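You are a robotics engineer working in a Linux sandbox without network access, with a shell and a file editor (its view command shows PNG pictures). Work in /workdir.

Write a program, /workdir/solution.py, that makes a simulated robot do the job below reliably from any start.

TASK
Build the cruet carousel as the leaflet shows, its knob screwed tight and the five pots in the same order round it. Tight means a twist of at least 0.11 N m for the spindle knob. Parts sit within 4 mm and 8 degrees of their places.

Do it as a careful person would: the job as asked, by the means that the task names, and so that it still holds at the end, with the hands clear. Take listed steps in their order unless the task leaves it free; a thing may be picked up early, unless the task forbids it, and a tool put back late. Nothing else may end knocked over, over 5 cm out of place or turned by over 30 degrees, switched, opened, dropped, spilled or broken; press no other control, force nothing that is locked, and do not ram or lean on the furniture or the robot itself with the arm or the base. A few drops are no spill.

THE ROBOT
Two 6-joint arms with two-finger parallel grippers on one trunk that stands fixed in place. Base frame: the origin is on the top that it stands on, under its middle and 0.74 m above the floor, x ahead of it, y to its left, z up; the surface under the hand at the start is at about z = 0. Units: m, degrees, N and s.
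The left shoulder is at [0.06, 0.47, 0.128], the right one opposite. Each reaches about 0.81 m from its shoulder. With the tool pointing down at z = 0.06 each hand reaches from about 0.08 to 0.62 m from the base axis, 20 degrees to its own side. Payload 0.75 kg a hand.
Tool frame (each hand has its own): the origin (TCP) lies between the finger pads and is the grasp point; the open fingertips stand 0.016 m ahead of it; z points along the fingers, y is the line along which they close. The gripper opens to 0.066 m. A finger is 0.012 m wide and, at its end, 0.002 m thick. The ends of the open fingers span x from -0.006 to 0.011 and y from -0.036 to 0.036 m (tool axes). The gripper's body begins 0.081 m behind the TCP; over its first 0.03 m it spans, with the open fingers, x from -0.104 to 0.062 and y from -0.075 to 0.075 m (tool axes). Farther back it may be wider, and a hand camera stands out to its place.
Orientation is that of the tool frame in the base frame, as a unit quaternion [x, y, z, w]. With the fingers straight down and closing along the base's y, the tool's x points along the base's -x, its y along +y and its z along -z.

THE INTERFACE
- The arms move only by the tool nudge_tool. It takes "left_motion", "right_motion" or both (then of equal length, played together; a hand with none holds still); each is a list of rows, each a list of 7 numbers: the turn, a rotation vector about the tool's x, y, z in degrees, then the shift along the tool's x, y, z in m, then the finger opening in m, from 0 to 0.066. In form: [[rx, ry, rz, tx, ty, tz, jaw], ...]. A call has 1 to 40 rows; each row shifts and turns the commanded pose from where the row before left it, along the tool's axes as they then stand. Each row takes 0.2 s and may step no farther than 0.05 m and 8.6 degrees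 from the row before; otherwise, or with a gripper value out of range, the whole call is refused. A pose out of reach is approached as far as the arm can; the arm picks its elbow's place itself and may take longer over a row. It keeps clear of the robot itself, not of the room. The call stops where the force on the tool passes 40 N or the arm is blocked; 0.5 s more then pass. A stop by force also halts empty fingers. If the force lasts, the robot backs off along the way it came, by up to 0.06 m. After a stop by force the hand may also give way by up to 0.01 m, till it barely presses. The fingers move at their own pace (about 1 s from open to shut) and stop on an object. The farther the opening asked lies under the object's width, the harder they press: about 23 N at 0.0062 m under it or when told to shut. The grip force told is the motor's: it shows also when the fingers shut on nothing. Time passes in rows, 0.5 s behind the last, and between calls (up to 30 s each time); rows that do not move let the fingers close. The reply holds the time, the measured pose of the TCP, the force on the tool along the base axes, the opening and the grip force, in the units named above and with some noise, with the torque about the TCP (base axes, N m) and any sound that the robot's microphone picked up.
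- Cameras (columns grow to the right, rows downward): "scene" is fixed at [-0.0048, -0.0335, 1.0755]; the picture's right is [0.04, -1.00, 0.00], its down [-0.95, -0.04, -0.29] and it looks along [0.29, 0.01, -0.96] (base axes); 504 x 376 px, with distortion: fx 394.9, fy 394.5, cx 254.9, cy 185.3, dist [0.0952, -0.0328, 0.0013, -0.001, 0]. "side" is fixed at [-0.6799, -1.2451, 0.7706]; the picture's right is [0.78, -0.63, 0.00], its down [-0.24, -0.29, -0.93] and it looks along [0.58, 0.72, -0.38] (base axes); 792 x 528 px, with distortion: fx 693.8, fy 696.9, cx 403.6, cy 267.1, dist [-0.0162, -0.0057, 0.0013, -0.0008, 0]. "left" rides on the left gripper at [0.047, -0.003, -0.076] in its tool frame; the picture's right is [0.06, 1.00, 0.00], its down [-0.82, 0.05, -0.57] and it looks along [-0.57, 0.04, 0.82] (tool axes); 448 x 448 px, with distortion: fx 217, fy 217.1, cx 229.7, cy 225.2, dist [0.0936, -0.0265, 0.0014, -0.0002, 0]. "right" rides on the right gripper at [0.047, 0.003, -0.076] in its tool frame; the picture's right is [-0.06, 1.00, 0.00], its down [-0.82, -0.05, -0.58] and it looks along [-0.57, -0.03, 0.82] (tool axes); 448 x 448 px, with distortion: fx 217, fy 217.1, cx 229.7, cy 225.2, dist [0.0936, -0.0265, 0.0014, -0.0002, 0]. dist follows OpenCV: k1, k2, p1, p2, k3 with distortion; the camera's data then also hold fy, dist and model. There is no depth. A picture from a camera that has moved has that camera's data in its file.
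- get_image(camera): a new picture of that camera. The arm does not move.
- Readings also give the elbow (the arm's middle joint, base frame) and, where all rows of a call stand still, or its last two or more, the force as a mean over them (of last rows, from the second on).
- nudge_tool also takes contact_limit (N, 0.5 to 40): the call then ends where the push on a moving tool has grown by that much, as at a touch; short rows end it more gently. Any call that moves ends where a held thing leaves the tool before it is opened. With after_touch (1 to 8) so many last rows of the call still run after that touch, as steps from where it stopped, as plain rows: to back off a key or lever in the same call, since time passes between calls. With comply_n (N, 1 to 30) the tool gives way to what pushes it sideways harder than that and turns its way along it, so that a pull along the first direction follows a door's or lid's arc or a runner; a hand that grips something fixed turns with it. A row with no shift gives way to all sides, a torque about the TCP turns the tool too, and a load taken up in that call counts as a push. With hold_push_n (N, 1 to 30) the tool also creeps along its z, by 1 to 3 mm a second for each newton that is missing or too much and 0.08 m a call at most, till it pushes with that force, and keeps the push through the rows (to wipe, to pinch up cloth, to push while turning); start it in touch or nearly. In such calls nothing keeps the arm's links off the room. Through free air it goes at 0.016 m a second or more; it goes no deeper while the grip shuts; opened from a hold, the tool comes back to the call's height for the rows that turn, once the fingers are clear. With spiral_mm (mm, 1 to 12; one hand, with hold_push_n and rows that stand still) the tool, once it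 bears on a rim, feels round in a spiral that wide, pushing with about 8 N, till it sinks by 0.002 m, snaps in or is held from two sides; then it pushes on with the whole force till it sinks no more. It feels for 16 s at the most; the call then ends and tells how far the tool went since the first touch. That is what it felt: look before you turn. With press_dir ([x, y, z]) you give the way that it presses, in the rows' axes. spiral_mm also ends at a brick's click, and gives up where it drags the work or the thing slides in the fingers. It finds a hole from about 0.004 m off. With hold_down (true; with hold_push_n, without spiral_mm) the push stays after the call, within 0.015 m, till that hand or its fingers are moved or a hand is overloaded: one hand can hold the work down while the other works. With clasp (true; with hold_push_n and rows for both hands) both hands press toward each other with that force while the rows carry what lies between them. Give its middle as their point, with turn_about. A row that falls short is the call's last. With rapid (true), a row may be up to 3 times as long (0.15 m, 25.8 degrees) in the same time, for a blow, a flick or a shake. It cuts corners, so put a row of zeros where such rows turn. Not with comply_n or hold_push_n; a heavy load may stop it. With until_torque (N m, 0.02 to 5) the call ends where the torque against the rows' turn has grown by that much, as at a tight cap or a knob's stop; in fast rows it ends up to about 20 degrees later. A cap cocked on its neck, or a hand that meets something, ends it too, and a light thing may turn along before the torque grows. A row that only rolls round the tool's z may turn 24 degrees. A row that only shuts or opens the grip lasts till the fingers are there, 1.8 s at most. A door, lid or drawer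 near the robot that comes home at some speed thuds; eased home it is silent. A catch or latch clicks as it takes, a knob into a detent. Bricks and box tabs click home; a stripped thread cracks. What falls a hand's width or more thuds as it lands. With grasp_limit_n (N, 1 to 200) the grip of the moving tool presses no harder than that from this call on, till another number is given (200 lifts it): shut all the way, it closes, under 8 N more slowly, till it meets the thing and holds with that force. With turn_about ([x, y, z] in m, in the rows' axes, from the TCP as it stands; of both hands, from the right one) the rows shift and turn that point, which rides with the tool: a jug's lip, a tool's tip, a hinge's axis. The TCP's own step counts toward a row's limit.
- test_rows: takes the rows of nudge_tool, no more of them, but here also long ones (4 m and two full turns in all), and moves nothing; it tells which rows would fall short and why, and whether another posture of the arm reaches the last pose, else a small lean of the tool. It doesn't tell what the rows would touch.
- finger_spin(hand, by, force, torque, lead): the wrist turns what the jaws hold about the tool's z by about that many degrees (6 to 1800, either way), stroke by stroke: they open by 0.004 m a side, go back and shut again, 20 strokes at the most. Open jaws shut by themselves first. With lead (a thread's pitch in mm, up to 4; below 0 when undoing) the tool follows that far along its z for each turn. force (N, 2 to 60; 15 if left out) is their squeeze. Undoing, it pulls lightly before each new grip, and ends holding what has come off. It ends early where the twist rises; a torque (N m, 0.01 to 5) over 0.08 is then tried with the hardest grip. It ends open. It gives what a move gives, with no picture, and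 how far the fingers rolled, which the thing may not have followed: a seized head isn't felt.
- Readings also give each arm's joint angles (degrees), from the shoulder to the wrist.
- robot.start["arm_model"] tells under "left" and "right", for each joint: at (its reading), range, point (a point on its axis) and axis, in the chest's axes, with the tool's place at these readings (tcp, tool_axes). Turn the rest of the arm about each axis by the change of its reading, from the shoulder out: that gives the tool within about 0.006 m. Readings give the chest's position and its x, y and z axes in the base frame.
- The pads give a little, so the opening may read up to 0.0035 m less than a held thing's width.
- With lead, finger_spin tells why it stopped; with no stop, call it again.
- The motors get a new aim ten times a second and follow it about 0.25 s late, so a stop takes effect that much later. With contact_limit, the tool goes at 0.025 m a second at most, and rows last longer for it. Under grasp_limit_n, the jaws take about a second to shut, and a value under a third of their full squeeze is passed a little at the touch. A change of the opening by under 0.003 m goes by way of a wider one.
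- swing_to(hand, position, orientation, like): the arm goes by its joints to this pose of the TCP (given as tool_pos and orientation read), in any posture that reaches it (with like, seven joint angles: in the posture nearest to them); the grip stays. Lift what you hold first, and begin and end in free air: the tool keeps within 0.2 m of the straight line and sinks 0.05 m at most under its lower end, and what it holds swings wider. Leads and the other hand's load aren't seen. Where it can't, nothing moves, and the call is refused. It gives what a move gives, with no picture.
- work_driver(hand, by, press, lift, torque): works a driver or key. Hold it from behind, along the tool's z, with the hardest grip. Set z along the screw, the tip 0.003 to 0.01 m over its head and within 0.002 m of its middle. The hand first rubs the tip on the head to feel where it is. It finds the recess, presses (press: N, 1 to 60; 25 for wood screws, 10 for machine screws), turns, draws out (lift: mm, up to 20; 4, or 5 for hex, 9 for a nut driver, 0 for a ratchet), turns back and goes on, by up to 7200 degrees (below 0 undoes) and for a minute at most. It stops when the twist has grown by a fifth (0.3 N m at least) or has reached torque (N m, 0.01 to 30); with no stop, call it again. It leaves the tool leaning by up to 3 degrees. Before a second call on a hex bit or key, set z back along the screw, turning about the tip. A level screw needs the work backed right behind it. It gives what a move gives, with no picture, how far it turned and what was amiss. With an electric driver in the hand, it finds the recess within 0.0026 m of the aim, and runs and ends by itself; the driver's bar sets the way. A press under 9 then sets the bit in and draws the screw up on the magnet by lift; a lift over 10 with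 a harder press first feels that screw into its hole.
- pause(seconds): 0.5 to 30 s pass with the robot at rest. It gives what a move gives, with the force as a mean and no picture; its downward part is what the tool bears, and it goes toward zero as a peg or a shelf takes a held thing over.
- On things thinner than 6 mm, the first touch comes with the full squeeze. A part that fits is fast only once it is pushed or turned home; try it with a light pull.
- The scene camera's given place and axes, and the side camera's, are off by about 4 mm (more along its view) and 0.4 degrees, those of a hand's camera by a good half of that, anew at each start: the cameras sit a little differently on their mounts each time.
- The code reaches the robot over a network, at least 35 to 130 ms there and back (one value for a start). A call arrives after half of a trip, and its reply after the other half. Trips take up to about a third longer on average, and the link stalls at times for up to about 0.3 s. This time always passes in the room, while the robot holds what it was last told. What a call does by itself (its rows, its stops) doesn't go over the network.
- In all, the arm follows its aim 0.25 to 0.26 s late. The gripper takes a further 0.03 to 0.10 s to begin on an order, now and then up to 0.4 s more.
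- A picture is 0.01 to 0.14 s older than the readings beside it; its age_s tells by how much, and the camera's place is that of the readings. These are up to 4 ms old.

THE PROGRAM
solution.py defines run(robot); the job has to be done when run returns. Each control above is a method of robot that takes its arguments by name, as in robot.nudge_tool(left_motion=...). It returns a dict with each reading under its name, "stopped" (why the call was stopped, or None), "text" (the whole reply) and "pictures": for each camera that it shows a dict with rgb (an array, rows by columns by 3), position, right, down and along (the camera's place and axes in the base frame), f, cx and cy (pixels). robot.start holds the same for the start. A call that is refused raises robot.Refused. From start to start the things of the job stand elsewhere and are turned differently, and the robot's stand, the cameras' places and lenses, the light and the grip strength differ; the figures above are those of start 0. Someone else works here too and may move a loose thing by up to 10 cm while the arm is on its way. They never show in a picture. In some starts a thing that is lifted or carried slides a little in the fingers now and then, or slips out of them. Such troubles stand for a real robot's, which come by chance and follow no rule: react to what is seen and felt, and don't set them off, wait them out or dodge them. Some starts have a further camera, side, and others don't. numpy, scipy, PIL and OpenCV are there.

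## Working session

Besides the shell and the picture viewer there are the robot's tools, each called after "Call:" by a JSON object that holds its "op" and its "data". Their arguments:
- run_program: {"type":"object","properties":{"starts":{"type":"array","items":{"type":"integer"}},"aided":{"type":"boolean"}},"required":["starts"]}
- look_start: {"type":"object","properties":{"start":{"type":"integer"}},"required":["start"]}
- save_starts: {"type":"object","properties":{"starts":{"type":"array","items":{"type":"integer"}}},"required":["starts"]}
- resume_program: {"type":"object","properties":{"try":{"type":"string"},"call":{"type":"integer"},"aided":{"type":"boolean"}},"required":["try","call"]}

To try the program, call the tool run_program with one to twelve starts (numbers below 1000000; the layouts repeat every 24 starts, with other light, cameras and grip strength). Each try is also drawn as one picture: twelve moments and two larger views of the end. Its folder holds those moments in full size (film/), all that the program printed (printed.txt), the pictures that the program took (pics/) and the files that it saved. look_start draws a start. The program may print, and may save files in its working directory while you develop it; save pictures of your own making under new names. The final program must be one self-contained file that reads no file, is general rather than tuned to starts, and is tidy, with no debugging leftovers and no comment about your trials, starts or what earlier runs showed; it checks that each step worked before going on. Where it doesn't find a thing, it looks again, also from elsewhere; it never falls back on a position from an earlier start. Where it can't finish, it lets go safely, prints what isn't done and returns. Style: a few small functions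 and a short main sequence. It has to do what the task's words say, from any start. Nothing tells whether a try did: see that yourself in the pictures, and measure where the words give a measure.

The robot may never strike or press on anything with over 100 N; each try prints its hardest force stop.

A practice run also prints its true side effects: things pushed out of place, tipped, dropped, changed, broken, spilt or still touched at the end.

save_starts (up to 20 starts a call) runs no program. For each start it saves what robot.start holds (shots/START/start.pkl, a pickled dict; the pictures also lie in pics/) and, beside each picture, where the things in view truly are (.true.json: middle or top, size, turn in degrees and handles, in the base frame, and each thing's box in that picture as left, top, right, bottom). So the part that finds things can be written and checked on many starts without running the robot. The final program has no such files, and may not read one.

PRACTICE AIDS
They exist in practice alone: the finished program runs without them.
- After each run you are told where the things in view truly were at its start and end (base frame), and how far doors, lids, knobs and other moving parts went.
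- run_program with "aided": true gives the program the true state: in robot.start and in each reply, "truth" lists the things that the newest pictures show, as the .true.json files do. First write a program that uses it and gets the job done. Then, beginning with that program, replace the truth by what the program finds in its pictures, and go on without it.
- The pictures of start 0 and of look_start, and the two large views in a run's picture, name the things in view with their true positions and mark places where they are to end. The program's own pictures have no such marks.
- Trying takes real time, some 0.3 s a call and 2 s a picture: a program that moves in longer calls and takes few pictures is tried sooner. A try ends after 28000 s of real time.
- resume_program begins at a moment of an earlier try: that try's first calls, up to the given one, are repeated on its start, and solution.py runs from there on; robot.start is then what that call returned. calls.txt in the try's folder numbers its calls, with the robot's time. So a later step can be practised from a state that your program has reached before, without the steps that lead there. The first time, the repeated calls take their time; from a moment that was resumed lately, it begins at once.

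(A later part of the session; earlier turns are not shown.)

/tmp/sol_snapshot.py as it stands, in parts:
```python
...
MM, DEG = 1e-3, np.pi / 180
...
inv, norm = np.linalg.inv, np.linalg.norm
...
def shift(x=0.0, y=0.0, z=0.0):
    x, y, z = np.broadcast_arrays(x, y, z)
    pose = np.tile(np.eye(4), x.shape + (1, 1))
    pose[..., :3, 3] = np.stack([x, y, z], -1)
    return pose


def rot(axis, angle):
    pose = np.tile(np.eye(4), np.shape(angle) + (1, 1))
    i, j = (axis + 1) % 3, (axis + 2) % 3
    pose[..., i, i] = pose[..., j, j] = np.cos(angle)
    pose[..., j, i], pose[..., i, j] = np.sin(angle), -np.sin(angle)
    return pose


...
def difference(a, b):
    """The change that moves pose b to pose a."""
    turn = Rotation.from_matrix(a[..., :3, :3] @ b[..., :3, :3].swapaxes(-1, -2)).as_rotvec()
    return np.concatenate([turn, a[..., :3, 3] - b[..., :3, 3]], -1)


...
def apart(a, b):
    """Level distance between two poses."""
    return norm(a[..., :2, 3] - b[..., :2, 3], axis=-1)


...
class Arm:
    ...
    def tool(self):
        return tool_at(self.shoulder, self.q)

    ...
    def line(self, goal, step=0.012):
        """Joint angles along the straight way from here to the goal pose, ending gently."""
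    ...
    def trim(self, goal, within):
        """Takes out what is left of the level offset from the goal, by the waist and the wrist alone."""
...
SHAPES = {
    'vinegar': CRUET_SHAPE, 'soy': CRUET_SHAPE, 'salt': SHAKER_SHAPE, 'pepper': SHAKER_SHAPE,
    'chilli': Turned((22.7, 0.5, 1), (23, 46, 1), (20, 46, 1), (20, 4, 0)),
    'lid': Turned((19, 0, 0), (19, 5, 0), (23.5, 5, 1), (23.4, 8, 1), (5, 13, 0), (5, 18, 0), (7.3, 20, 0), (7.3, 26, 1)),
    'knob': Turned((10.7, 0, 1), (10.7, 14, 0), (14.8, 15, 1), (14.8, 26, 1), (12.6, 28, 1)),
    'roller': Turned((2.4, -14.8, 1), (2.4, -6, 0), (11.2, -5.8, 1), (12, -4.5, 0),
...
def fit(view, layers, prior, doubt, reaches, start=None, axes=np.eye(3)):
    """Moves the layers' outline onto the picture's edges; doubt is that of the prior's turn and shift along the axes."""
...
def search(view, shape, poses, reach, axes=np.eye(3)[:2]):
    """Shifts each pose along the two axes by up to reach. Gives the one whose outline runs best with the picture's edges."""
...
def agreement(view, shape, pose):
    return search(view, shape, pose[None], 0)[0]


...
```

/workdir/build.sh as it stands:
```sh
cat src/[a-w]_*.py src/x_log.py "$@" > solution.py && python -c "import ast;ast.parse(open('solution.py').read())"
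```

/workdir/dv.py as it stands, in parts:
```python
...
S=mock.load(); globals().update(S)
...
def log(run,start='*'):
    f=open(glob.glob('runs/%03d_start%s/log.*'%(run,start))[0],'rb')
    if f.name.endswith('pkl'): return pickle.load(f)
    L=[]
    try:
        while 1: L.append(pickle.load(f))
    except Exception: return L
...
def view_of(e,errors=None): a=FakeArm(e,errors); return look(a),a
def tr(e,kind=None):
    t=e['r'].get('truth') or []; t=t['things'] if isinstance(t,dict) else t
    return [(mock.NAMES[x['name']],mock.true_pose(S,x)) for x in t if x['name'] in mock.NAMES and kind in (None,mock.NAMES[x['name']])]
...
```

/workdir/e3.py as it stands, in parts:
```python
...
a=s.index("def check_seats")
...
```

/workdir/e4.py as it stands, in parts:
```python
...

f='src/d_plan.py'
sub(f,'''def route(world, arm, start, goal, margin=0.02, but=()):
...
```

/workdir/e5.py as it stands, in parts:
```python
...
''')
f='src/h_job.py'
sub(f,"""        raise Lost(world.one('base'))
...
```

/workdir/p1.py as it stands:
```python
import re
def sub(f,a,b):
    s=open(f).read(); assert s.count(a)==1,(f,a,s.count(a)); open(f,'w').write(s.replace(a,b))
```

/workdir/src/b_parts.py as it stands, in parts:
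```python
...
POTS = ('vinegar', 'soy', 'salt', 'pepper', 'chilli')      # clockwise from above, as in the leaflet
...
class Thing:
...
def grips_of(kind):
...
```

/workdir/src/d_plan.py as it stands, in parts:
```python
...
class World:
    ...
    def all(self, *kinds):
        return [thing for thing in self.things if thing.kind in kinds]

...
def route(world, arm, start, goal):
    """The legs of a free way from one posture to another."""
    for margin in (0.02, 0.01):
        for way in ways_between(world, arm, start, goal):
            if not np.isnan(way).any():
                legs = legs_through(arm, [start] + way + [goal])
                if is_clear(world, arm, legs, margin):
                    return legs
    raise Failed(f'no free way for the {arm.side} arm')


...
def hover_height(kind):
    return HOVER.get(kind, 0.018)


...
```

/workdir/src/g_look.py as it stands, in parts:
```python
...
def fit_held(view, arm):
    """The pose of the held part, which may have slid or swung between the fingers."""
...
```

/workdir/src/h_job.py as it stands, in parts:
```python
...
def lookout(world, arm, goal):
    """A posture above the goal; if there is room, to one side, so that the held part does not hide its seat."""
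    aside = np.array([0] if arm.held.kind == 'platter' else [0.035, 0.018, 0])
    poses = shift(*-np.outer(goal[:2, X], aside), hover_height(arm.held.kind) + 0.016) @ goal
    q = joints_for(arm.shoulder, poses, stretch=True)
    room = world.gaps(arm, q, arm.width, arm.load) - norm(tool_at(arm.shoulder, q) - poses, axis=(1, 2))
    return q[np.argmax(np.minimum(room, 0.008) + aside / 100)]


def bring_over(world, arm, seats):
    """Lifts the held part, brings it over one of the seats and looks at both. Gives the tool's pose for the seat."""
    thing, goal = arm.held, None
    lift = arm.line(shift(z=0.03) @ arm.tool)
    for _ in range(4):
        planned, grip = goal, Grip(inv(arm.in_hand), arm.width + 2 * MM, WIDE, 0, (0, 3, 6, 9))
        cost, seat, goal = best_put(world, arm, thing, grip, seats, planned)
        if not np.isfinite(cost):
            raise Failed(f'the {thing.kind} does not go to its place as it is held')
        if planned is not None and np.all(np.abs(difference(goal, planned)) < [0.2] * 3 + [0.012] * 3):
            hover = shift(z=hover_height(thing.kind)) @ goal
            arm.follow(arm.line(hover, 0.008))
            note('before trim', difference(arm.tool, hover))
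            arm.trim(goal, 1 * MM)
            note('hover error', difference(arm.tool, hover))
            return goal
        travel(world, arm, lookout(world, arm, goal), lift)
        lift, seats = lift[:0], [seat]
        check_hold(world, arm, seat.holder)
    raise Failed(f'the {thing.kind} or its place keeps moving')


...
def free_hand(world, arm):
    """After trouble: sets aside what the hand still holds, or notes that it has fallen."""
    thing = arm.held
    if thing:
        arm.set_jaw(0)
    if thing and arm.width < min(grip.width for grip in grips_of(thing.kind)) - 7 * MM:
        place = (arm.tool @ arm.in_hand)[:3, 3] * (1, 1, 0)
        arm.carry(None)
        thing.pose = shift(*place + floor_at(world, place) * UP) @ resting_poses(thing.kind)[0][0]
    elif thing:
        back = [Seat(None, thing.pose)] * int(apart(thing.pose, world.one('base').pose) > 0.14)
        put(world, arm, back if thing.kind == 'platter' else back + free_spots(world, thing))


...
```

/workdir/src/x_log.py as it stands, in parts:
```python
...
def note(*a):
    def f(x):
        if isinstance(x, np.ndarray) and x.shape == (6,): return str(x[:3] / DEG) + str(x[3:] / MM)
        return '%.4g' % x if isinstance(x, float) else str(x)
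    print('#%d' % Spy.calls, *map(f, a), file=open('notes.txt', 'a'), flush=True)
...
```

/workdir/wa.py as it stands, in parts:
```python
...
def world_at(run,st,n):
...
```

```bash
cd /workdir; cat src/g_look.py src/x_log.py; cat nv.sh; cat t53.py
```

```text
# ---------------------------------------------------------------- looking

class Lost(Failed):
    """The base or the platter is not where it was."""

    def __init__(self, thing):
        super().__init__(f'the {thing.kind} is not where it was')
        self.thing = thing


def scene_view(world):
    """Parks the arms and takes the scene camera's picture."""
    for arm in world.arms:
        park(world, arm)
    picture = world.robot.get_image(camera='scene')['pictures']['scene']
    view = View(picture, camera_pose(picture))
    view.hide_solids(world.stand)
    for arm in world.arms:
        centres, radii = robot_balls(arm.shoulder, arm.q, WIDE)
        view.hide_balls(centres, radii + 0.012)
    return view


def look_at(world, arm, place, range_, near=None, slant=None):
    park(world, world.other(arm))
    arm.jaw = WIDE
    travel(world, arm, viewpoint(world, arm, place, range_, arm.q if near is None else near, slant))
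    return look(arm)


def find_holder(world, kind, height):
    """The pose of the base or the platter, by the scene camera or else by a hand's camera from high up."""
    for arm in [None, None] + world.arms:
        view = look_at(world, arm, (0.3, arm.shoulder[Y] / 5, 0), 0.42) if arm else scene_view(world)
        view.hide(apply(world.one('leaflet').pose, sheet(3)))
        pose = find_disc(view, kind, height)
        if pose is not None:
            return pose
    raise Failed(f'the {kind} was not found')


def survey(world):
    """Draws the hands in and finds the big things."""
    for arm in world.arms:
        travel(world, arm, np.r_[arm.q[0], PARKED[1:]])
    view = scene_view(world)
    world.things = [Thing('leaflet', find_leaflet(view))]
    view.hide(apply(world.one('leaflet').pose, sheet(3)))
    world.corner = np.array([find_edge(view, axis, world.corner[axis]) for axis in (X, Y)])
    world.things += [Thing(kind, find_holder(world, kind, height)) for kind, height in (('base', 0), ('platter', 5 * MM))]
    view.hide_solids(world.one('platter').solids)
    world.things += map(Thing, TRAYS, find_trays(view))
    note('survey', world.corner, [(t.kind, t.pose[:2, 3] / MM, round(heading(t.pose) / DEG)) for t in world.things])


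def sight_base(world, arm, near, range_):
    """Looks at the base from near the given posture and refines the arm's errors; False if the view does not fit."""
    base = world.one('base')
    view = look_at(world, arm, base.pose[:3, 3] + 0.02 * UP, range_, near)
    rough = len(arm.sightings) < 2
    found = fit_base(view, base.pose, (4 if rough else 2) * DEG, (10 if rough else 5) * MM, 0.06 if rough else 0.02)
    note('sight', arm.side, found.support, found.count, difference(found.pose, base.pose))
    if not found.good:
        return False
    spread = inv(found.information + np.eye(6)) + np.diag([0.15 * DEG] * 3 + [0.5 * MM] * 3) ** 2
    sighting = arm.read, camera_pose(view.picture), inv(view.pose) @ found.pose, np.linalg.cholesky(inv(spread)).T
    return calibrate(arm, base, arm.sightings + [sighting])


def learn_errors(world, arm):
    """Views of the base from several sides tell what the arm's readings are off by, if it stands still meanwhile."""
    base, way = world.one('base'), np.sign(arm.shoulder[Y])
    views = (60, 0, 0.28), (85, 100 * way, 0.22), (45, 20 * way, 0.2), (85, -100 * way, 0.22)
    for _ in range(4):
        arm.sightings, arm.errors, place = [], 0 * arm.errors, base.pose
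        x, y, _ = place[:3, 3] - arm.shoulder
        good = sum(sight_base(world, arm, np.array([np.arctan2(y, x) / DEG, 25, 55, 0, wrist, roll]) * DEG, range_)
                   for wrist, roll, range_ in views)
        base.pose = find_holder(world, 'base', 0)
        if good >= 3 and apart(base.pose, place) < 4 * MM:
            return
    raise Failed(f"the {arm.side} hand's camera does not find the base")


def refit(world, view, holder):
    """Fits the base or the platter near where it was; if that works, it is moved there with all that is fitted to it."""
    view = view.copy()
    view.hide_solids([solid for thing in world.all(*POTS, 'knob') for solid in thing.solids if thing.fitted], 3)
    found = FITTERS[holder.kind](view, holder.pose, 1 * DEG, 3 * MM, 0.016)
    note('refit', holder.kind, found.support, found.count, difference(found.pose, holder.pose))
    if found.good:
        world.slide(holder, level(found.pose, holder.pose[Z, 3]))
    return found


def track(world, view, holder):
    if not refit(world, view, holder).good:
        raise Lost(holder)


def refind(world, holder):
    """Finds the base or the platter after it was lost; what is fitted to it tells how it is turned."""
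    pose = find_holder(world, holder.kind, holder.pose[Z, 3])
    if apart(pose, holder.pose) > 0.012:
        world.slide(holder, shift(*(pose - holder.pose)[:2, 3]) @ holder.pose)
    view = look_at(world, world.nearest_arm(holder.middle), holder.middle, 0.28)
    track(world, view, holder)
    parts = [thing for thing in world.all(*POTS, 'roller') if thing.fitted and thing.seat.holder is holder]
    turns = holder.pose @ rot(Z, around(6 if holder.kind == 'base' else 5))
    scores = [sum(search(view, SHAPES[part.kind], pose @ part.seat.local[None], 3 * MM)[0] for part in parts) for pose in turns]
    world.move(holder, turns[np.argmax(scores)])


def confirm(world, view, thing, trusted=False):
    """Brings the thing and all round it up to date from a close view."""
    for holder in world.holders:
        rim = view.pixels(apply(holder.pose, lathe((100, 10))))
        if holder is thing:
            track(world, view, holder)
        elif view.shows(rim).mean() > 0.6 and norm(holder.middle - view.pose[:3, 3]) < 0.3:
            if refit(world, view, holder).support < 0.3:
                raise Lost(holder)
    if thing not in scan(world, view, thing if trusted else None) + world.holders:
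        world.things, world.missed = [other for other in world.things if other is not thing], thing
        raise Failed(f'the {thing.kind} is not where it was')


def unseen_places(world):
    """A grid of the places where a small part may lie."""
    places = TABLE[on_table(world, TABLE, 0.06)][world.chance.integers(100)::101]
    places[:, Z] = floor_at(world, places)
    solids = world.stand + world.one('leaflet').solids
    return places[np.min([distance(solid, places) for solid in solids], 0) > 0.025]


def sweep(world, kinds, range_):
    """Looks over the table, onward from where the hand is, till no part of these kinds is missing."""
    places, arm = unseen_places(world), max(world.arms, key=lambda arm: travel_between(arm.q, PARKED))
    last = arm.tool[:3, 3]
    while len(places) and world.missing(kinds):
        crowd = np.sum(norm(places - places[:, None], axis=2) < 0.15, 1)
        last = places[np.argmax(crowd - 30 * norm(places - last, axis=1) - 25 * (places[:, Y] * arm.shoulder[Y] < 0))]
        places, arm = places[norm(places - last, axis=1) > 0.06], world.nearest_arm(last)
        try:
            view = look_at(world, arm, last, range_)
        except Failed:
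            continue
        covered = view.shows(view.pixels(places[:, None] + lathe((25, 0), (25, 50), count=5))).all(1)
        places = places[~covered | (norm(places - view.pose[:3, 3], axis=1) > range_ + 0.07)]
        seen = scan(world, view)
        note('sweep', arm.side, last, len(places), [t.kind for t in seen], 'missing', world.missing(kinds))


def search_for(world, kind):
    """Looks for parts of that kind: round the last place of one, at parts that may have been mistaken, then everywhere."""
    if world.missed and world.missed.kind == kind:
        place, world.missed = world.missed.middle, None
        scan(world, look_at(world, world.nearest_arm(place), place, 0.3))
    for thing in world.loose(*PAINTS):
        if world.missing([kind]) and len(world.loose(thing.kind)) > world.wanted(thing.kind):
            scan(world, look_at(world, world.nearest_arm(thing.middle), thing.middle, 0.19))
    for range_ in (0.32, 0.25):
        if not world.loose(kind):
            sweep(world, [kind], range_)
    if not world.loose(kind):
        raise Failed(f'no loose {kind} was found')


def fit_held(view, arm):
    """The pose of the held part, which may have slid or swung between the fingers."""
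    tool, pose, axes = arm.tool, arm.tool @ arm.in_hand, arm.tool[:3, :3]
    if arm.held.kind == 'platter':
        found = fit(view, PLATTER, pose, [4 * DEG] * 3 + [3 * MM] * 3, (12, 8, 6, 4, 3, 2, 2))
        note('held platter', found.support, found.count, difference(found.pose, pose))
        return found.pose if found.good else pose
    shape, best = SHAPES[arm.held.kind], (0.25, pose)
    unlikely = 0.03 if arm.held.kind in POTS else 0.012     # for each degree; a pot hangs from its grip and seldom swings
    for swing in (0, 6, -6, 12, -12, 20, -20):
        prior = tool @ rot(Y, swing * DEG) @ arm.in_hand
        _, start = search(view, shape, prior[None], 0.01, axes.T[[X, Z]])
        found = fit(view, [shape], prior, np.r_[[1.5 * DEG] * 3, 3 * MM, 1 * MM, 4 * MM], (4, 3, 2, 1.5), start, axes).pose
        best = max(best, (agreement(view, shape, found) - unlikely * abs(swing), found), key=lambda pair: pair[0])
    note('held', arm.held.kind, best[0], difference(inv(tool) @ best[1], arm.in_hand))
    return best[1]


def fit_near(view, shape, starts, reach, tilt):
    """The score and the pose of the shape, begun from the best of the poses."""
    _, start = search(view, shape, starts, reach)
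    pose = fit(view, [shape], start, [tilt, tilt, 10 * DEG, 6 * MM, 6 * MM, 1 * MM], (4, 2, 1.5)).pose
    return agreement(view, shape, pose), pose


def fit_seated(view, thing, askew=False):
    """The score and the pose of a part that lies in or near its seat; with askew, of a pot with one edge on its ring."""
    shape, seat = copy(SHAPES[thing.kind]), thing.seat.pose
    if thing.kind == 'roller':
        starts = shift(*seat[:3, 3]) @ rot(Z, np.array([0, -15, 15, -30, 30]) * DEG) @ shift(*-seat[:3, 3]) @ seat
        return fit_near(view, shape, starts, 0.01, 3 * DEG)
    if thing.kind not in POTS:
        return fit_near(view, shape, seat[None], 0.01, 3 * DEG)
    shape.rims = shape.rims[1:]         # the ring hides the foot
    if askew:
        return fit_near(view, shape, seat @ rot(Z, around(12)) @ shift(-6 * MM, 0, 5 * MM) @ rot(Y, 13 * DEG), 0.006, 1.5 * DEG)
    return fit_near(view, shape, seat[None], 0.012, 0.7 * DEG)


def check_hold(world, arm, holder):
    """Looks at the held part and at the thing that is to take it."""
    view = look(arm)
    arm.in_hand = inv(arm.tool) @ fit_held(view, arm)
    if holder and arm.held.kind != 'platter':
        view.hide(apply(arm.tool, arm.load), 5)
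        track(world, view, world.holders[0])
        if holder.kind == 'chilli':
            score, pose = fit_seated(view, holder)
            note('chilli', score, difference(pose, holder.pose))
            if score > 0.3:
                holder.pose = shift(*(pose @ shift(z=0.046))[:2, 3], holder.pose[Z, 3])


def sits(view, thing, closely):
    """Whether the part shows in its seat; notes the pose that it shows in."""
    (score, pose), seat = fit_seated(view, thing), thing.seat.pose
    if closely and thing.kind in POTS:
        rival, askew = fit_seated(view, thing, askew=True)
        note('askew', score, rival, difference(askew, seat))
        score, pose = (rival, askew) if rival > score + 0.05 else (score, pose)
    tilt, thing.pose = norm(turn_between(pose[:3, Z], seat[:3, Z])), pose
    note('seated', thing.kind, score, difference(pose, seat), tilt / DEG)
    within, tilted = (4 * MM, 12 * DEG) if thing.kind == 'roller' else (5 * MM, 5.5 * DEG)
    return score > PAINTS[thing.kind].sure - 0.12 and apart(pose, seat) < within and tilt < tilted


def check_seat(world, arm, thing):
    """Looks closely at a fitted part; if it does not sit in its place, it counts as loose again."""
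    view = look_at(world, arm, thing.seat.pose[:3, 3] + 0.02 * UP * (thing.kind != 'roller'),
                   0.27 if thing.kind == 'platter' else 0.2, slant=28 * DEG if thing.kind in POTS else None)
    track(world, view, world.holders[0])
    if thing.kind != 'platter' and not sits(view, thing, closely=True):
        thing.seat = None
    if world.wanted('roller'):
        scan(world, view)
    if not thing.fitted:
        raise Failed(f'the {thing.kind} does not sit in its place')


def check_seats(world, arm, kinds):
    """Looks at all fitted parts of these kinds at once, and again at each that seems out of place."""
    things = [thing for thing in world.all(*kinds) if thing.fitted]
    view = look_at(world, arm, np.mean([thing.seat.pose[:3, 3] for thing in things], 0) + 0.01 * UP, 0.27)
    track(world, view, world.holders[0])
    for thing in [thing for thing in things if not sits(view, thing, closely=False)]:
        check_seat(world, arm, thing)


# ---- development only
import pickle, time, traceback
np.set_printoptions(precision=2, suppress=True, linewidth=200)
LOG = []
def note(*a):
    def f(x):
        if isinstance(x, np.ndarray) and x.shape == (6,): return str(x[:3] / DEG) + str(x[3:] / MM)
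        return '%.4g' % x if isinstance(x, float) else str(x)
    print('#%d' % Spy.calls, *map(f, a), file=open('notes.txt', 'a'), flush=True)
class Spy:
    calls = 0
    def __init__(s, robot): s.robot, s.start, s.Refused, s.truth, s.world = robot, robot.start, robot.Refused, robot.start.get('truth'), None
    def __getattr__(s, name):
        def call(**kw):
            if Spy.calls > 1000: raise RuntimeError('call cap')
            r = getattr(s.robot, name)(**kw); Spy.calls += 1
            if 'truth' in r: s.truth = r['truth']
            e = dict(n=Spy.calls, name=name, kw=kw, r=r)
            if s.world:
                e['arms'] = {a.side: dict(read=a.read, aim=a.aim, way=a.way, known=a.aim_known, errors=a.errors.copy(), width=a.width, held=a.held and a.held.kind, in_hand=a.in_hand) for a in s.world.arms}
                e['things'] = [(t.kind, t.pose.copy(), t.fitted) for t in s.world.things]
            with open('log.seq', 'ab') as f: pickle.dump(e, f)
            if r.get('stopped'): note('STOPPED', name, r['stopped'])
            return r
        return call
NAMES={'cruet stand base':'base','roller':'roller','cruet platter':'platter','soy cruet':'soy','vinegar cruet':'vinegar','salt shaker':'salt','pepper shaker':'pepper','chilli pot':'chilli','chilli pot lid':'lid','spindle knob':'knob','cruet carousel leaflet':'leaflet','roller tray':'roller tray','platter tray':'platter tray'}
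def true_pose(t):
    k=NAMES[t['name']]; c=t['centre']; yaw=np.radians(t['yaw']); h=t['size'][2]
    if k=='roller': return shift(*c)@rot(2,yaw)@rot(1,np.pi/2)
    if k=='leaflet': return shift(c[0],c[1],0)@rot(2,yaw+np.pi/2)@shift(-0.0965,0,0)
    if 'tray' in k or k=='platter': yaw+=np.pi/2
    if t['tilt']>60: return shift(*c)@rot(2,yaw)@rot(0,np.pi/2)@shift(z=-h/2)
    T=shift(*c)@rot(2,yaw)@shift(z=-h/2)
    if k in('soy','vinegar'): T=T@shift(x=-0.001)
    return T
ARM_STATE = ('errors', 'sightings', 'lag', 'lag_doubt', 'way', 'jaw', 'in_hand', 'read', 'width', 'aim', 'aim_known', 'turned_at', 'mount')
def checkpoint(world, name):
    note('checkpoint', name, 'cpu %.0f' % time.process_time())
    index = lambda t: None if t is None else world.things.index(t)
    pickle.dump(dict(n=Spy.calls, arms=[{k: getattr(a, k) for k in ARM_STATE} for a in world.arms], held=[index(a.held) for a in world.arms],
                     things=[(t.kind, t.pose, t.sightings, t.seat and (index(t.seat.holder), t.seat.local)) for t in world.things], chance=world.chance, corner=world.corner, screwed=world.screwed, tight=world.tight), open('ckpt_%s.pkl' % name, 'wb'))
def restored(robot, path):
    c = pickle.load(open(path, 'rb')); robot = robot and Spy(robot); Spy.calls = c['n']
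    world = World.__new__(World); world.robot = robot; world.chance = c['chance']; world.corner = c['corner']; world.arms = []; world.missed = None; world.screwed = c.get('screwed', 0.0); world.tight = c.get('tight', any(k == 'knob' and s for k, _, _, s in c['things']))
    if robot: robot.world = world
    world.things = [Thing(k, p, None, n) for k, p, n, _ in c['things']]
    for t, (_, _, _, s) in zip(world.things, c['things']): t.seat = s and Seat(world.things[s[0]], s[1])
    for side, state, held in zip(SHOULDER, c['arms'], c['held']):
        a = Arm.__new__(Arm); a.robot, a.side = robot, side; vars(a).update(state); a.reply = robot and robot.start; a.held = None if held is None else world.things[held]; world.arms.append(a)
    return world
PROBE = False
def probe(arm, knob):
    if not PROBE: return
    view = look(arm); s, p = fit_near(view, SHAPES['knob'], (shift(*arm.tool[:2, 3], knob.seat.pose[2, 3] - 0.003))[None], 0.012, 1 * DEG)
    note('probe', s, 'in tool', (inv(arm.tool) @ p @ shift(z=0.021))[:3, 3] / MM, 'w', arm.width)
# nv.sh run start [from] : compact notes
grep -v -e checkpoint -e ' sight ' -e ' cal ' -e 'before trim' runs/$(printf %03d $1)_start$2/notes.txt | awk -v a=${3:-0} -v b=${4:-9999} '{n=substr($1,2)+0} n>=a&&n<=b' | sed -e 's/  */ /g; s/\[ /[/g; s/ \]/]/g; s/missing .*//' | cut -c1-170
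"""all accepted candidates in replayed scans, with score, one-sidedness and whether true"""
from wa import *
import wa,re
def lop(view,shape,pose):
    _,px,n=outline(view,shape,pose)
    if len(px)<3: return 0
    e=(n@(1,-1j))**2; u,v=(px+0.5).astype(int).T; a=(view.grain[v,u]*e).real
    return abs(np.mean((a-a.mean())*e))
out=[]; part=int(sys.argv[2])
orig=S['candidates']
for d in sorted(glob.glob('runs/0%s_start*'%sys.argv[1]))[part::2]:
  run,st=int(d[5:8]),d.split('start')[1]; L=log(run,st); wa.log=lambda *a:L
  txt=open(d+'/notes.txt').read()
  ns=sorted({int(m[1]) for m in re.finditer(r'#(\d+) (choice|sweep|pick change|TROUBLE the \w+ is not where)',txt)})
  ns=[n for n in ns if n<420][::2]
  for e in L:
    if e['n'] not in ns or e['name']!='get_image' or e['kw']['camera']=='scene': continue
    w=world_at(run,st,e['n']); v,a=view_of(e); T=[Thing(k,p) for k,p in tr(e) if k in PAINTS]; rec={}
    def cands(world,whole,view,kind,*r):
        f=orig(world,whole,view,kind,*r)
        for sc,need,t,steady in f: rec[id(t.pose)]=(sc,lop(sight_of(world,whole,t) if steady else view,SHAPES[kind],t.pose),steady,t.pose)
        return f
    S['candidates']=cands
    for t in scan(w,v):
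        sc,l,steady,_=rec[id(t.pose)]
        dist=min([norm(x.middle-t.middle) for x in T if x.kind==t.kind]+[9])
        out.append((st,e['n'],t.kind,sc,l,steady,norm(t.middle-v.pose[:3,3]),dist,t.pose[2,2]))
pickle.dump(out,open('lop%d.pkl'%part,'wb'))
```

```bash
cd /workdir; grep -n "held pepper\|held lid" runs/025_start33/notes.txt runs/025_start35/notes.txt runs/025_start34/notes.txt | sed 's/  */ /g'; cat wa.py | head -60; ls runs | tail -20
```

```text
runs/025_start33/notes.txt:230:#368 held pepper 0.25 [ 0. 0. -0.][ 0. 0. -0.]
runs/025_start35/notes.txt:231:#393 held pepper 0.6571 [ 0.28 0.26 -0. ][-1.65 -0.44 2.14]
runs/025_start35/notes.txt:270:#442 held lid 0.7398 [ 2.03 -1.07 -0.75][ 4. -0.7 6.98]
runs/025_start34/notes.txt:208:#341 held pepper 0.6495 [ 0.56 0.17 -0. ][-1.62 0.01 0.68]
runs/025_start34/notes.txt:247:#392 held lid 0.588 [ 0.54 -5.95 -0.18][-3.58 1.34 1.23]
from dv import *
import mock
S['note']=lambda *a:None
def world_at(run,st,n):
    L=log(run,st); e=[e for e in L if e['n']==n][0]
    ck=sorted(glob.glob('runs/%03d_start%s/ckpt_*.pkl'%(run,st)),key=lambda f:abs(int(f.split('ckpt_')[1].split('_')[0])-n))[0]
    c=pickle.load(open(ck,'rb'))
    w=World.__new__(World); w.robot=None; w.chance=np.random.default_rng(0); w.corner=c['corner']; w.arms=[]
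    w.things=[Thing(k,p,Seat(None,p) if f else None) for k,p,f in e['things']]
    for side,state in zip(SHOULDER,c['arms']):
        a=Arm.__new__(Arm); a.robot,a.side=None,side; vars(a).update(state); s=e['arms'][side]
        a.read,a.errors,a.width,a.in_hand,a.aim=s['read'],s['errors'],s['width'],s['in_hand'],s['aim']; a.held=None
        if s['held']: a.held=min(w.all(s['held']),key=lambda t:norm(t.pose[:3,3]-a.tool[:3,3])); a.jaw=0
        w.arms.append(a)
    return w
def nearest(w,arm,q,opening=None):
    c,r=robot_balls(arm.shoulder,q[None],arm.width if opening is None else opening,arm.load)
    out=[]
    names=['table','far','left']+['stand%d'%i for i in range(len(w.stand))]+[t.kind for t in w.things if all(t is not a.held for a in w.arms) for s in t.solids]
    for nm,s in zip(names,w.solids()):
        d=distance(s,c[0])-r; out.append((round(d.min()/MM,1),nm,int(d.argmin())))
    return sorted(out)[:3],round((c[0,:,Z]-r).min()/MM)
020_start26
021_start26
021_start28
021_start29
021_start30
022_start28
023_start26
024_start26
025_start32
025_start33
025_start34
025_start35
025_start36
025_start39
025_start41
025_start43
025_start46
025_start49
025_start51
025_start62
```

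```bash
cd /workdir; grep -h " held " runs/025_start*/notes.txt | awk '{k=$3; s=$4; n[k]++; b=int(s*10); h[k" "b]++} END{for(x in h) print x,h[x]}' | sort | awk '{a[$1]=a[$1]" "$2":"$3} END{for(k in a) print k,a[k]}'
```

```text
soy  4:2 5:3 6:3 7:1
platter  5:2 6:4 7:3 8:1
lid  5:1 6:5 7:1
the  0:1
vinegar  4:1 5:9 6:3
roller  2:5 3:7 4:29 5:32 6:17
salt  6:7
knob  4:1 5:8 6:2
pepper  2:1 6:6 7:1
nudge_tool  0:6
chilli  4:1 6:2 7:6
```

```bash
cd /workdir; cat > e1.py <<'EOF'
from p1 import sub
sub('src/g_look.py', """    shape, best = SHAPES[arm.held.kind], (0.25, pose)
    unlikely = 0.03 if arm.held.kind in POTS else 0.012     # for each degree; a pot hangs from its grip and seldom swings
    for swing in (0, 6, -6, 12, -12, 20, -20):
        prior = tool @ rot(Y, swing * DEG) @ arm.in_hand
        _, start = search(view, shape, prior[None], 0.01, axes.T[[X, Z]])
        found = fit(view, [shape], prior, np.r_[[1.5 * DEG] * 3, 3 * MM, 1 * MM, 4 * MM], (4, 3, 2, 1.5), start, axes).pose
        best = max(best, (agreement(view, shape, found) - unlikely * abs(swing), found), key=lambda pair: pair[0])
""", """    shape, best, pot = SHAPES[arm.held.kind], (0.25, pose), arm.held.kind in POTS
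    unlikely = 0.03 if pot else 0.012       # for each degree; a pot hangs from its grip and seldom swings
    for slid in (0, 12, 24, 36) if pot else (0, 8):
        for swing in (0, 6, -6, 12, -12, 20, -20, 30, -30) if best[0] < 0.45 else ():
            prior = shift(z=-slid * MM) @ tool @ rot(Y, swing * DEG) @ arm.in_hand
            _, start = search(view, shape, prior[None], 0.01, axes.T[[X, Z]])
            found = fit(view, [shape], prior, np.r_[[1.5 * DEG] * 3, 3 * MM, 1 * MM, 4 * MM], (4, 3, 2, 1.5), start, axes).pose
            score = agreement(view, shape, found) - unlikely * min(abs(swing), 15) - 0.05 * (slid > 0)
            best = max(best, (score, found), key=lambda pair: pair[0])
""")
EOF
python e1.py; cat dv.py | head -50; cat t43.py; ls lop*
```

```text
import mock,pickle,numpy as np,cv2,glob,sys,time
from zoom import zoom,grid
S=mock.load(); globals().update(S)
np.set_printoptions(precision=2,suppress=True,linewidth=220)
def log(run,start='*'):
    f=open(glob.glob('runs/%03d_start%s/log.*'%(run,start))[0],'rb')
    if f.name.endswith('pkl'): return pickle.load(f)
    L=[]
    try:
        while 1: L.append(pickle.load(f))
    except Exception: return L
class FakeArm:
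    def __init__(s,e,errors=None):
        s.side=e['kw']['camera']; a=e['arms'][s.side]; s.read=a['read']; s.errors=a['errors'] if errors is None else errors; s.width=a['width']; s.in_hand=a['in_hand']; s.kind=s.held=a['held']
        s.errors=np.r_[s.errors,0,0,0][:17]; s.shoulder=SHOULDER[s.side]+s.errors[14:]
        s.robot=s; s.e=e; s.q=true_joints(s.read,s.errors); s.tool=tool_at(s.shoulder,s.q)
    def get_image(s,camera): return s.e['r']
def view_of(e,errors=None): a=FakeArm(e,errors); return look(a),a
def tr(e,kind=None):
    t=e['r'].get('truth') or []; t=t['things'] if isinstance(t,dict) else t
    return [(mock.NAMES[x['name']],mock.true_pose(S,x)) for x in t if x['name'] in mock.NAMES and kind in (None,mock.NAMES[x['name']])]
def draw(view,items,c=(224,150),half=224,size=500,mask=True):
    rgb=view.picture['rgb'].copy()
    im,M=zoom(rgb,c[0],c[1],half,size)
    if mask:
        for k in cv2.findContours(1-view.free,cv2.RETR_LIST,cv2.CHAIN_APPROX_NONE)[0]: cv2.polylines(im,[np.round(k[:,0]@M[:,:2].T+M[:,2]).astype(np.int32)],True,(120,120,0),1)
    for layers,pose,col in items:
        for l in layers:
            for u in outline(view,l,pose)[1]@M[:,:2].T+M[:,2]:
                if 0<=u[0]<size-1 and 0<=u[1]<size-1: im[int(u[1]+.5),int(u[0]+.5)]=col
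    return im
from dv import *
run,st,a,b=map(int,sys.argv[1:5]); name=sys.argv[5]
L=log(run,st); last=None
for e in L:
    if not a<=e['n']<=b: continue
    t=e['r'].get('truth') or []; t=t['things'] if isinstance(t,dict) else t
    k=[x for x in t if name in x['name']]; bs=[x for x in t if x['name']=='cruet platter']
    kw=e['kw']; side='left' if 'left_motion' in kw else 'right' if 'right_motion' in kw else kw.get('hand',kw.get('camera'))
    if side=='scene': continue
    m=np.array(kw.get(side+'_motion',[[0]*7])); r=e['r']; out=''
    if bs and k:
        P=mock.true_pose(S,bs[0]); c=np.array(k[0]['centre'])
        rs=[s.pose[:3,3] for s in ring_seats(Thing('platter',P))]; d=min(((c-x) for x in rs),key=norm); out=str(d[:2]*1e3)
    A=e['arms'][side]
    print(e['n'],e['name'][:5],len(m),'jaw %.0f'%(m[-1,6]*1e3),r.get(side+'_grip_width'),r.get(side+'_tool_pos'),'F',r.get(side+'_ft_force'),'|',[(x['centre'],x['tilt']) for x in k],[(x['centre'][:2],x['yaw']) for x in bs],out)ls: cannot access 'lop*': No such file or directory
```

```bash
cd /workdir; cat > e1.py <<'EOF'
from p1 import sub
sub('src/g_look.py', """        for swing in (0, 6, -6, 12, -12, 20, -20, 30, -30) if best[0] < 0.45 else ():
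""", """        for swing in (0, 6, -6, 12, -12, 20, -20, 30, -30):
""")
sub('src/g_look.py', """            best = max(best, (score, found), key=lambda pair: pair[0])
    note('held'""", """            best = max(best, (score, found), key=lambda pair: pair[0])
        if best[0] > 0.4:
            break
    note('held'""")
EOF
python e1.py; sh build.sh m5.py; cat > t54.py <<'EOF'
from wa import *
import wa,re
for d in sorted(glob.glob('runs/0%s_start*'%sys.argv[1])):
  run,st=int(d[5:8]),d.split('start')[1]
  txt=open(d+'/notes.txt').read()
  ms=[(int(m[1]),m[2],float(m[3])) for m in re.finditer(r'#(\d+) held (\w+) ([\d.]+)',txt) if m[2]!='platter' and float(m[3])<0.42]
  if not ms: continue
  L=log(run,st); wa.log=lambda *a:L
  for n,kind,sc in ms:
    e=[e for e in L if e['n']==n][0]; w=world_at(run,st,n); v,a=view_of(e); arm=[x for x in w.arms if x.side==a.side][0]
    out=[]; S['note']=lambda *x:out.append(x)
    p=fit_held(v,arm); T=[Thing(k,q) for k,q in tr(e) if k==kind]
    mid=Thing(kind,p).middle; m0=Thing(kind,arm.tool@arm.in_hand).middle
    t=min(T,key=lambda x:norm(x.middle-mid)) if T else None
    print(st,n,kind,sc,'-> %.2f'%out[0][2],out[0][3][:3]/DEG,out[0][3][3:]/MM,'err',t and (mid-t.middle)/MM,'prior err',t and (m0-t.middle)/MM,flush=True)
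EOF
python t54.py 25
```

```text
32 117 roller 0.3797 -> 0.38 [ 0.57  0.01 -0.53] [0.12 0.33 1.75] err [ 3.54 -2.59  2.62] prior err [ 3.44 -2.22  4.36]
33 83 roller 0.3914 -> 0.39 [-0.   0.3  0.3] [-2.56 -0.17  2.05] err [-5.39 -3.48 -2.98] prior err [-3.13 -2.3  -0.92]
33 368 pepper 0.25 -> 0.57 [ 0.04 -0.3   0.  ] [-0.37 -0.84 32.47] err [-3.51 -2.18  0.1 ] prior err [-3.79 -2.76 32.58]
34 113 roller 0.3547 -> 0.35 [-0.19 -0.01  0.57] [-0.32  0.1   4.93] err [-8.39  3.43 -4.28] prior err [-7.63  4.03  0.56]
35 206 roller 0.2573 -> 0.26 [ 1.81 -0.01 -1.71] [-4.78  0.23  7.84] err [ 0.1  -3.79 -5.18] prior err [ 5.89 -3.57  1.94]
43 84 roller 0.251 -> 0.27 [-0.07 30.06  0.44] [ 3.91 -0.25 -8.05] err [ 2.71  0.73 -0.38] prior err [ 2.93  0.13 -9.32]
43 89 roller 0.2709 -> 0.27 [-0.18  3.01  0.39] [ 1.55  0.09 -1.28] err [ 3.91  6.35 -6.58] prior err [ 3.67  5.49 -8.39]
43 98 roller 0.25 -> 0.25 [-0.  0.  0.] [0. 0. 0.] err [ 6.16  4.69 -7.87] prior err [ 6.16  4.69 -7.87]
43 132 roller 0.3802 -> 0.38 [ 0.11 -0.   -0.32] [0.26 1.51 2.14] err [ 1.9  -1.99  0.02] prior err [ 1.96 -0.45  2.16]
43 145 roller 0.3055 -> 0.31 [ 0.14 -5.   -3.05] [ 0.03  0.5  -0.35] err [ 2.46 -1.15  0.42] prior err [ 1.96 -1.08  0.07]
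43 163 roller 0.4156 -> 0.42 [-0.23 -5.43  0.35] [-2.65  0.66  2.65] err [ 4.64 -0.89 -2.46] prior err [5.32 0.04 1.16]
46 185 roller 0.4044 -> 0.40 [-0.3   0.88  1.69] [1.48 0.36 1.7 ] err [-3.    5.51 -0.54] prior err [-3.34  3.76  0.88]
49 135 roller 0.2833 -> 0.29 [-0.75  0.01 -0.55] [-2.41  0.85  1.53] err [17.09 -6.15 -1.85] prior err [19.68 -5.31 -0.65]
49 395 chilli 0.4087 -> 0.41 [-0.9   1.44  0.17] [ 5.74  0.54 -5.24] err [17.76 -5.62  0.13] prior err [20.16 -0.18 -4.07]
62 164 roller 0.3516 -> 0.35 [-0.13 13.75 -1.41] [-1.95  0.32 -9.33] err [-5.72 -3.65 -0.7 ] prior err [-5.97 -1.51 -9.99]
62 214 roller 0.3204 -> 0.32 [ 0.    1.75 -0.71] [-4.93  0.22  2.64] err [-6.84 -0.49 -2.48] prior err [-2.51 -2.8   0.18]
```

```bash
cd /workdir; grep -h "before trim" runs/025_start*/notes.txt | sed 's/.*\]\[//; s/\]//' | awk '{z=$3; b=(z<0?-int(-z+0.5):int(z+0.5)); h[b]++} END{for(x in h) print x,h[x]}' | sort -n | tr '\n' ';'; echo; grep -h "STOPPED" runs/025_start*/notes.txt | cut -d' ' -f2- | cut -c1-80 | sort | uniq -c; grep -h "TROUBLE" runs/025_start*/notes.txt | cut -d' ' -f2- | cut -c1-100 | sort | uniq -c | sort -rn; ls lop*
```

```text
-8 1;-7 1;-6 1;-5 3;-4 1;-3 17;-2 22;-1 36;0 38;1 28;2 8;3 2;16 1;
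      2 STOPPED nudge_tool stopped in row 10 (left hand): the torque grew by the amount 
      1 STOPPED nudge_tool stopped in row 11 (left hand): the held thing left the tool; 
      1 STOPPED nudge_tool stopped in row 14 (left hand): the torque grew by the amount 
      1 STOPPED nudge_tool stopped in row 14 (right hand): the torque grew by the amount
      1 STOPPED nudge_tool stopped in row 15 (left hand): the torque grew by the amount 
      2 STOPPED nudge_tool stopped in row 16 (left hand): the torque grew by the amount 
      1 STOPPED nudge_tool stopped in row 18 (left hand): the torque grew by the amount 
      1 STOPPED nudge_tool stopped in row 2 (left hand): the force on the tool changed b
      3 STOPPED nudge_tool stopped in row 2 (right hand): it sank and bears again, or is
      1 STOPPED nudge_tool stopped in row 22 (left hand): the torque grew by the amount 
      1 STOPPED nudge_tool stopped in row 28 (left hand): the torque grew by the amount 
      1 STOPPED nudge_tool stopped in row 3 (left hand): the held thing left the tool; t
      1 STOPPED nudge_tool stopped in row 4 (left hand): the torque grew by the amount a
      1 STOPPED nudge_tool stopped in row 6 (left hand): the force on the tool passed it
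      1 STOPPED nudge_tool stopped in row 7 (left hand): the torque grew by the amount a
      1 STOPPED nudge_tool stopped in row 8 (left hand): the held thing left the tool; t
     79 TROUBLE the roller is not where it was
     31 TROUBLE no grip on the knob is free
      8 TROUBLE the left arm was stopped: out of reach
      3 TROUBLE the vinegar is not where it was
      3 TROUBLE the right arm was stopped: out of reach
      3 TROUBLE the platter is not where it was
      3 TROUBLE the lid is not where it was
      3 TROUBLE no loose pepper was found
      2 TROUBLE the soy is not where it was
      2 TROUBLE the pepper is not where it was
      2 TROUBLE no grip on the roller is free
      1 TROUBLE the vinegar does not sit in its place
      1 TROUBLE the roller does not sit in its place
      1 TROUBLE the roller does not go down into its place
      1 TROUBLE the left arm was stopped: stopped in row 6 (left hand): the force on the tool passed its lim
      1 TROUBLE the left arm was stopped: stopped in row 2 (left hand): the force on the tool changed by as 
      1 TROUBLE the left arm was stopped: stopped in row 11 (left hand): the held thing left the tool; the c
      1 TROUBLE the chilli does not sit in its place
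      1 TROUBLE no loose vinegar was found
      1 TROUBLE no free way for the left armls: cannot access 'lop*': No such file or directory
```

```bash
cd /workdir; cat > e1.py <<'EOF'
from p1 import sub
sub('src/h_job.py', """            note('before trim', difference(arm.tool, hover))
            arm.trim(goal, 1 * MM)
            note('hover error', difference(arm.tool, hover))
            return goal
""", """            note('before trim', difference(arm.tool, hover))
            if (arm.tool - hover)[Z, 3] < 7 * MM:       # else the part has slid and stands on something
                arm.trim(goal, 1 * MM)
                note('hover error', difference(arm.tool, hover))
                return goal
            lift = arm.line(shift(z=0.03) @ arm.tool)
""")
sub('src/h_job.py', """    poses = shift(*-np.outer(goal[:2, X], aside), hover_height(arm.held.kind) + 0.016) @ goal
""", """    height = hover_height(arm.held.kind) + (0.032 if arm.held.kind in POTS else 0.016)
    poses = shift(*-np.outer(goal[:2, X], aside), height) @ goal
""")
sub('src/h_job.py', """    if thing and arm.width < min(grip.width for grip in grips_of(thing.kind)) - 7 * MM:
""", """    if thing and arm.width < 2 * MM:
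""")
sub('src/g_look.py', """        score, pose = (rival, askew) if rival > score + 0.05 else (score, pose)
""", """        if rival > score + 0.05 - 30 * max(apart(pose, seat) - 2 * MM, 0):
            score, pose = rival, askew
""")
sub('src/d_plan.py', """            if not np.isnan(way).any():
""", """            if all(map(in_range, way)):
""")
EOF
python e1.py; cat t49.py; for s in 46 35 51 32; do python t49.py 25:$s | cut -c1-420; done
```

```text
from dv import *
import re
for spec in sys.argv[1:]:
  run,st=spec.split(':'); L=log(int(run),st)
  for e in L:
    t=e['r']['text']
    if 'out of reach' in t:
        s=[s for s in e['arms'] if s+'_motion' in e['kw']][0]
        print(spec,e['n'],s,np.array(e['r'][s+'_tool_pos']),e['r'][s+'_joint angles'],[l for l in t.split('\n') if 'out of reach' in l])
25:46 89 right [ 0.07 -0.04  0.03] [87.5, 21.6, 0.0, 98.7, 1.6, 58.0, 155.8] ["right hand out of reach, approached as far as the arm can: row 1 (row 1: the arm would meet the robot's body; short by 0.006 m and 0.0 degrees)"]
25:46 171 right [ 0.07 -0.04  0.04] [87.7, 20.8, 0.0, 98.7, 1.6, 58.4, 157.6] ["right hand out of reach, approached as far as the arm can: row 1 (row 1: the arm would meet the robot's body; short by 0.009 m and 0.0 degrees)"]
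25:35 162 left [0.21 0.43 0.09] [4.5, -30.6, 0.0, 147.4, 10.3, 67.5, 58.7] ["left hand out of reach, approached as far as the arm can: row 5 (row 5: the arm would meet the robot's body; short by 0.005 m and 3.0 degrees)"]
25:35 188 left [0.21 0.43 0.08] [3.4, -29.2, 0.0, 147.4, 10.7, 67.5, 59.3] ["left hand out of reach, approached as far as the arm can: row 5 (row 5: the arm would meet the robot's body; short by 0.004 m and 2.0 degrees)"]
25:35 194 left [0.21 0.42 0.09] [17.2, -34.3, 0.0, 147.5, 1.5, 67.2, 72.4] ["left hand out of reach, approached as far as the arm can: row 3 (row 3: the arm would meet the robot's body; short by 0.004 m and 2.0 degrees)"]
25:51 159 left [0.08 0.33 0.04] [93.2, -19.0, 0.0, 150.0, -7.3, 63.2, -17.7] ["left hand out of reach, approached as far as the arm can: row 2 (row 2: the arm would meet the robot's body; short by 0.007 m and 0.0 degrees)"]
25:51 170 left [0.08 0.33 0.05] [93.1, -19.9, 0.0, 149.9, -7.4, 64.1, -18.5] ["left hand out of reach, approached as far as the arm can: row 2 (row 2: the arm would meet the robot's body; short by 0.006 m and 0.0 degrees)"]
25:51 179 left [0.08 0.33 0.05] [93.1, -20.4, 0.0, 149.8, -7.2, 64.6, -19.0] ["left hand out of reach, approached as far as the arm can: row 1 (row 1: the arm would meet the robot's body; short by 0.003 m and 0.0 degrees)"]
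25:51 187 left [0.08 0.33 0.06] [89.0, -29.1, 0.0, 151.2, -4.5, 65.1, -23.8] ["left hand out of reach, approached as far as the arm can: row 4 (row 4: the arm would meet the robot's body; short by 0.004 m and 0.0 degrees)"]
25:51 198 left [0.08 0.33 0.05] [93.1, -20.1, 0.0, 149.7, -7.3, 64.6, -19.3] ["left hand out of reach, approached as far as the arm can: row 1 (row 1: the arm would meet the robot's body; short by 0.003 m and 0.0 degrees)"]
25:32 357 right [ 0.07 -0.31  0.05] [97.5, -24.9, 0.0, 151.2, -11.5, 58.3, 141.8] ["right hand out of reach, approached as far as the arm can: row 1 (row 1: the arm would meet the robot's body; short by 0.006 m and 0.0 degrees)"]
```

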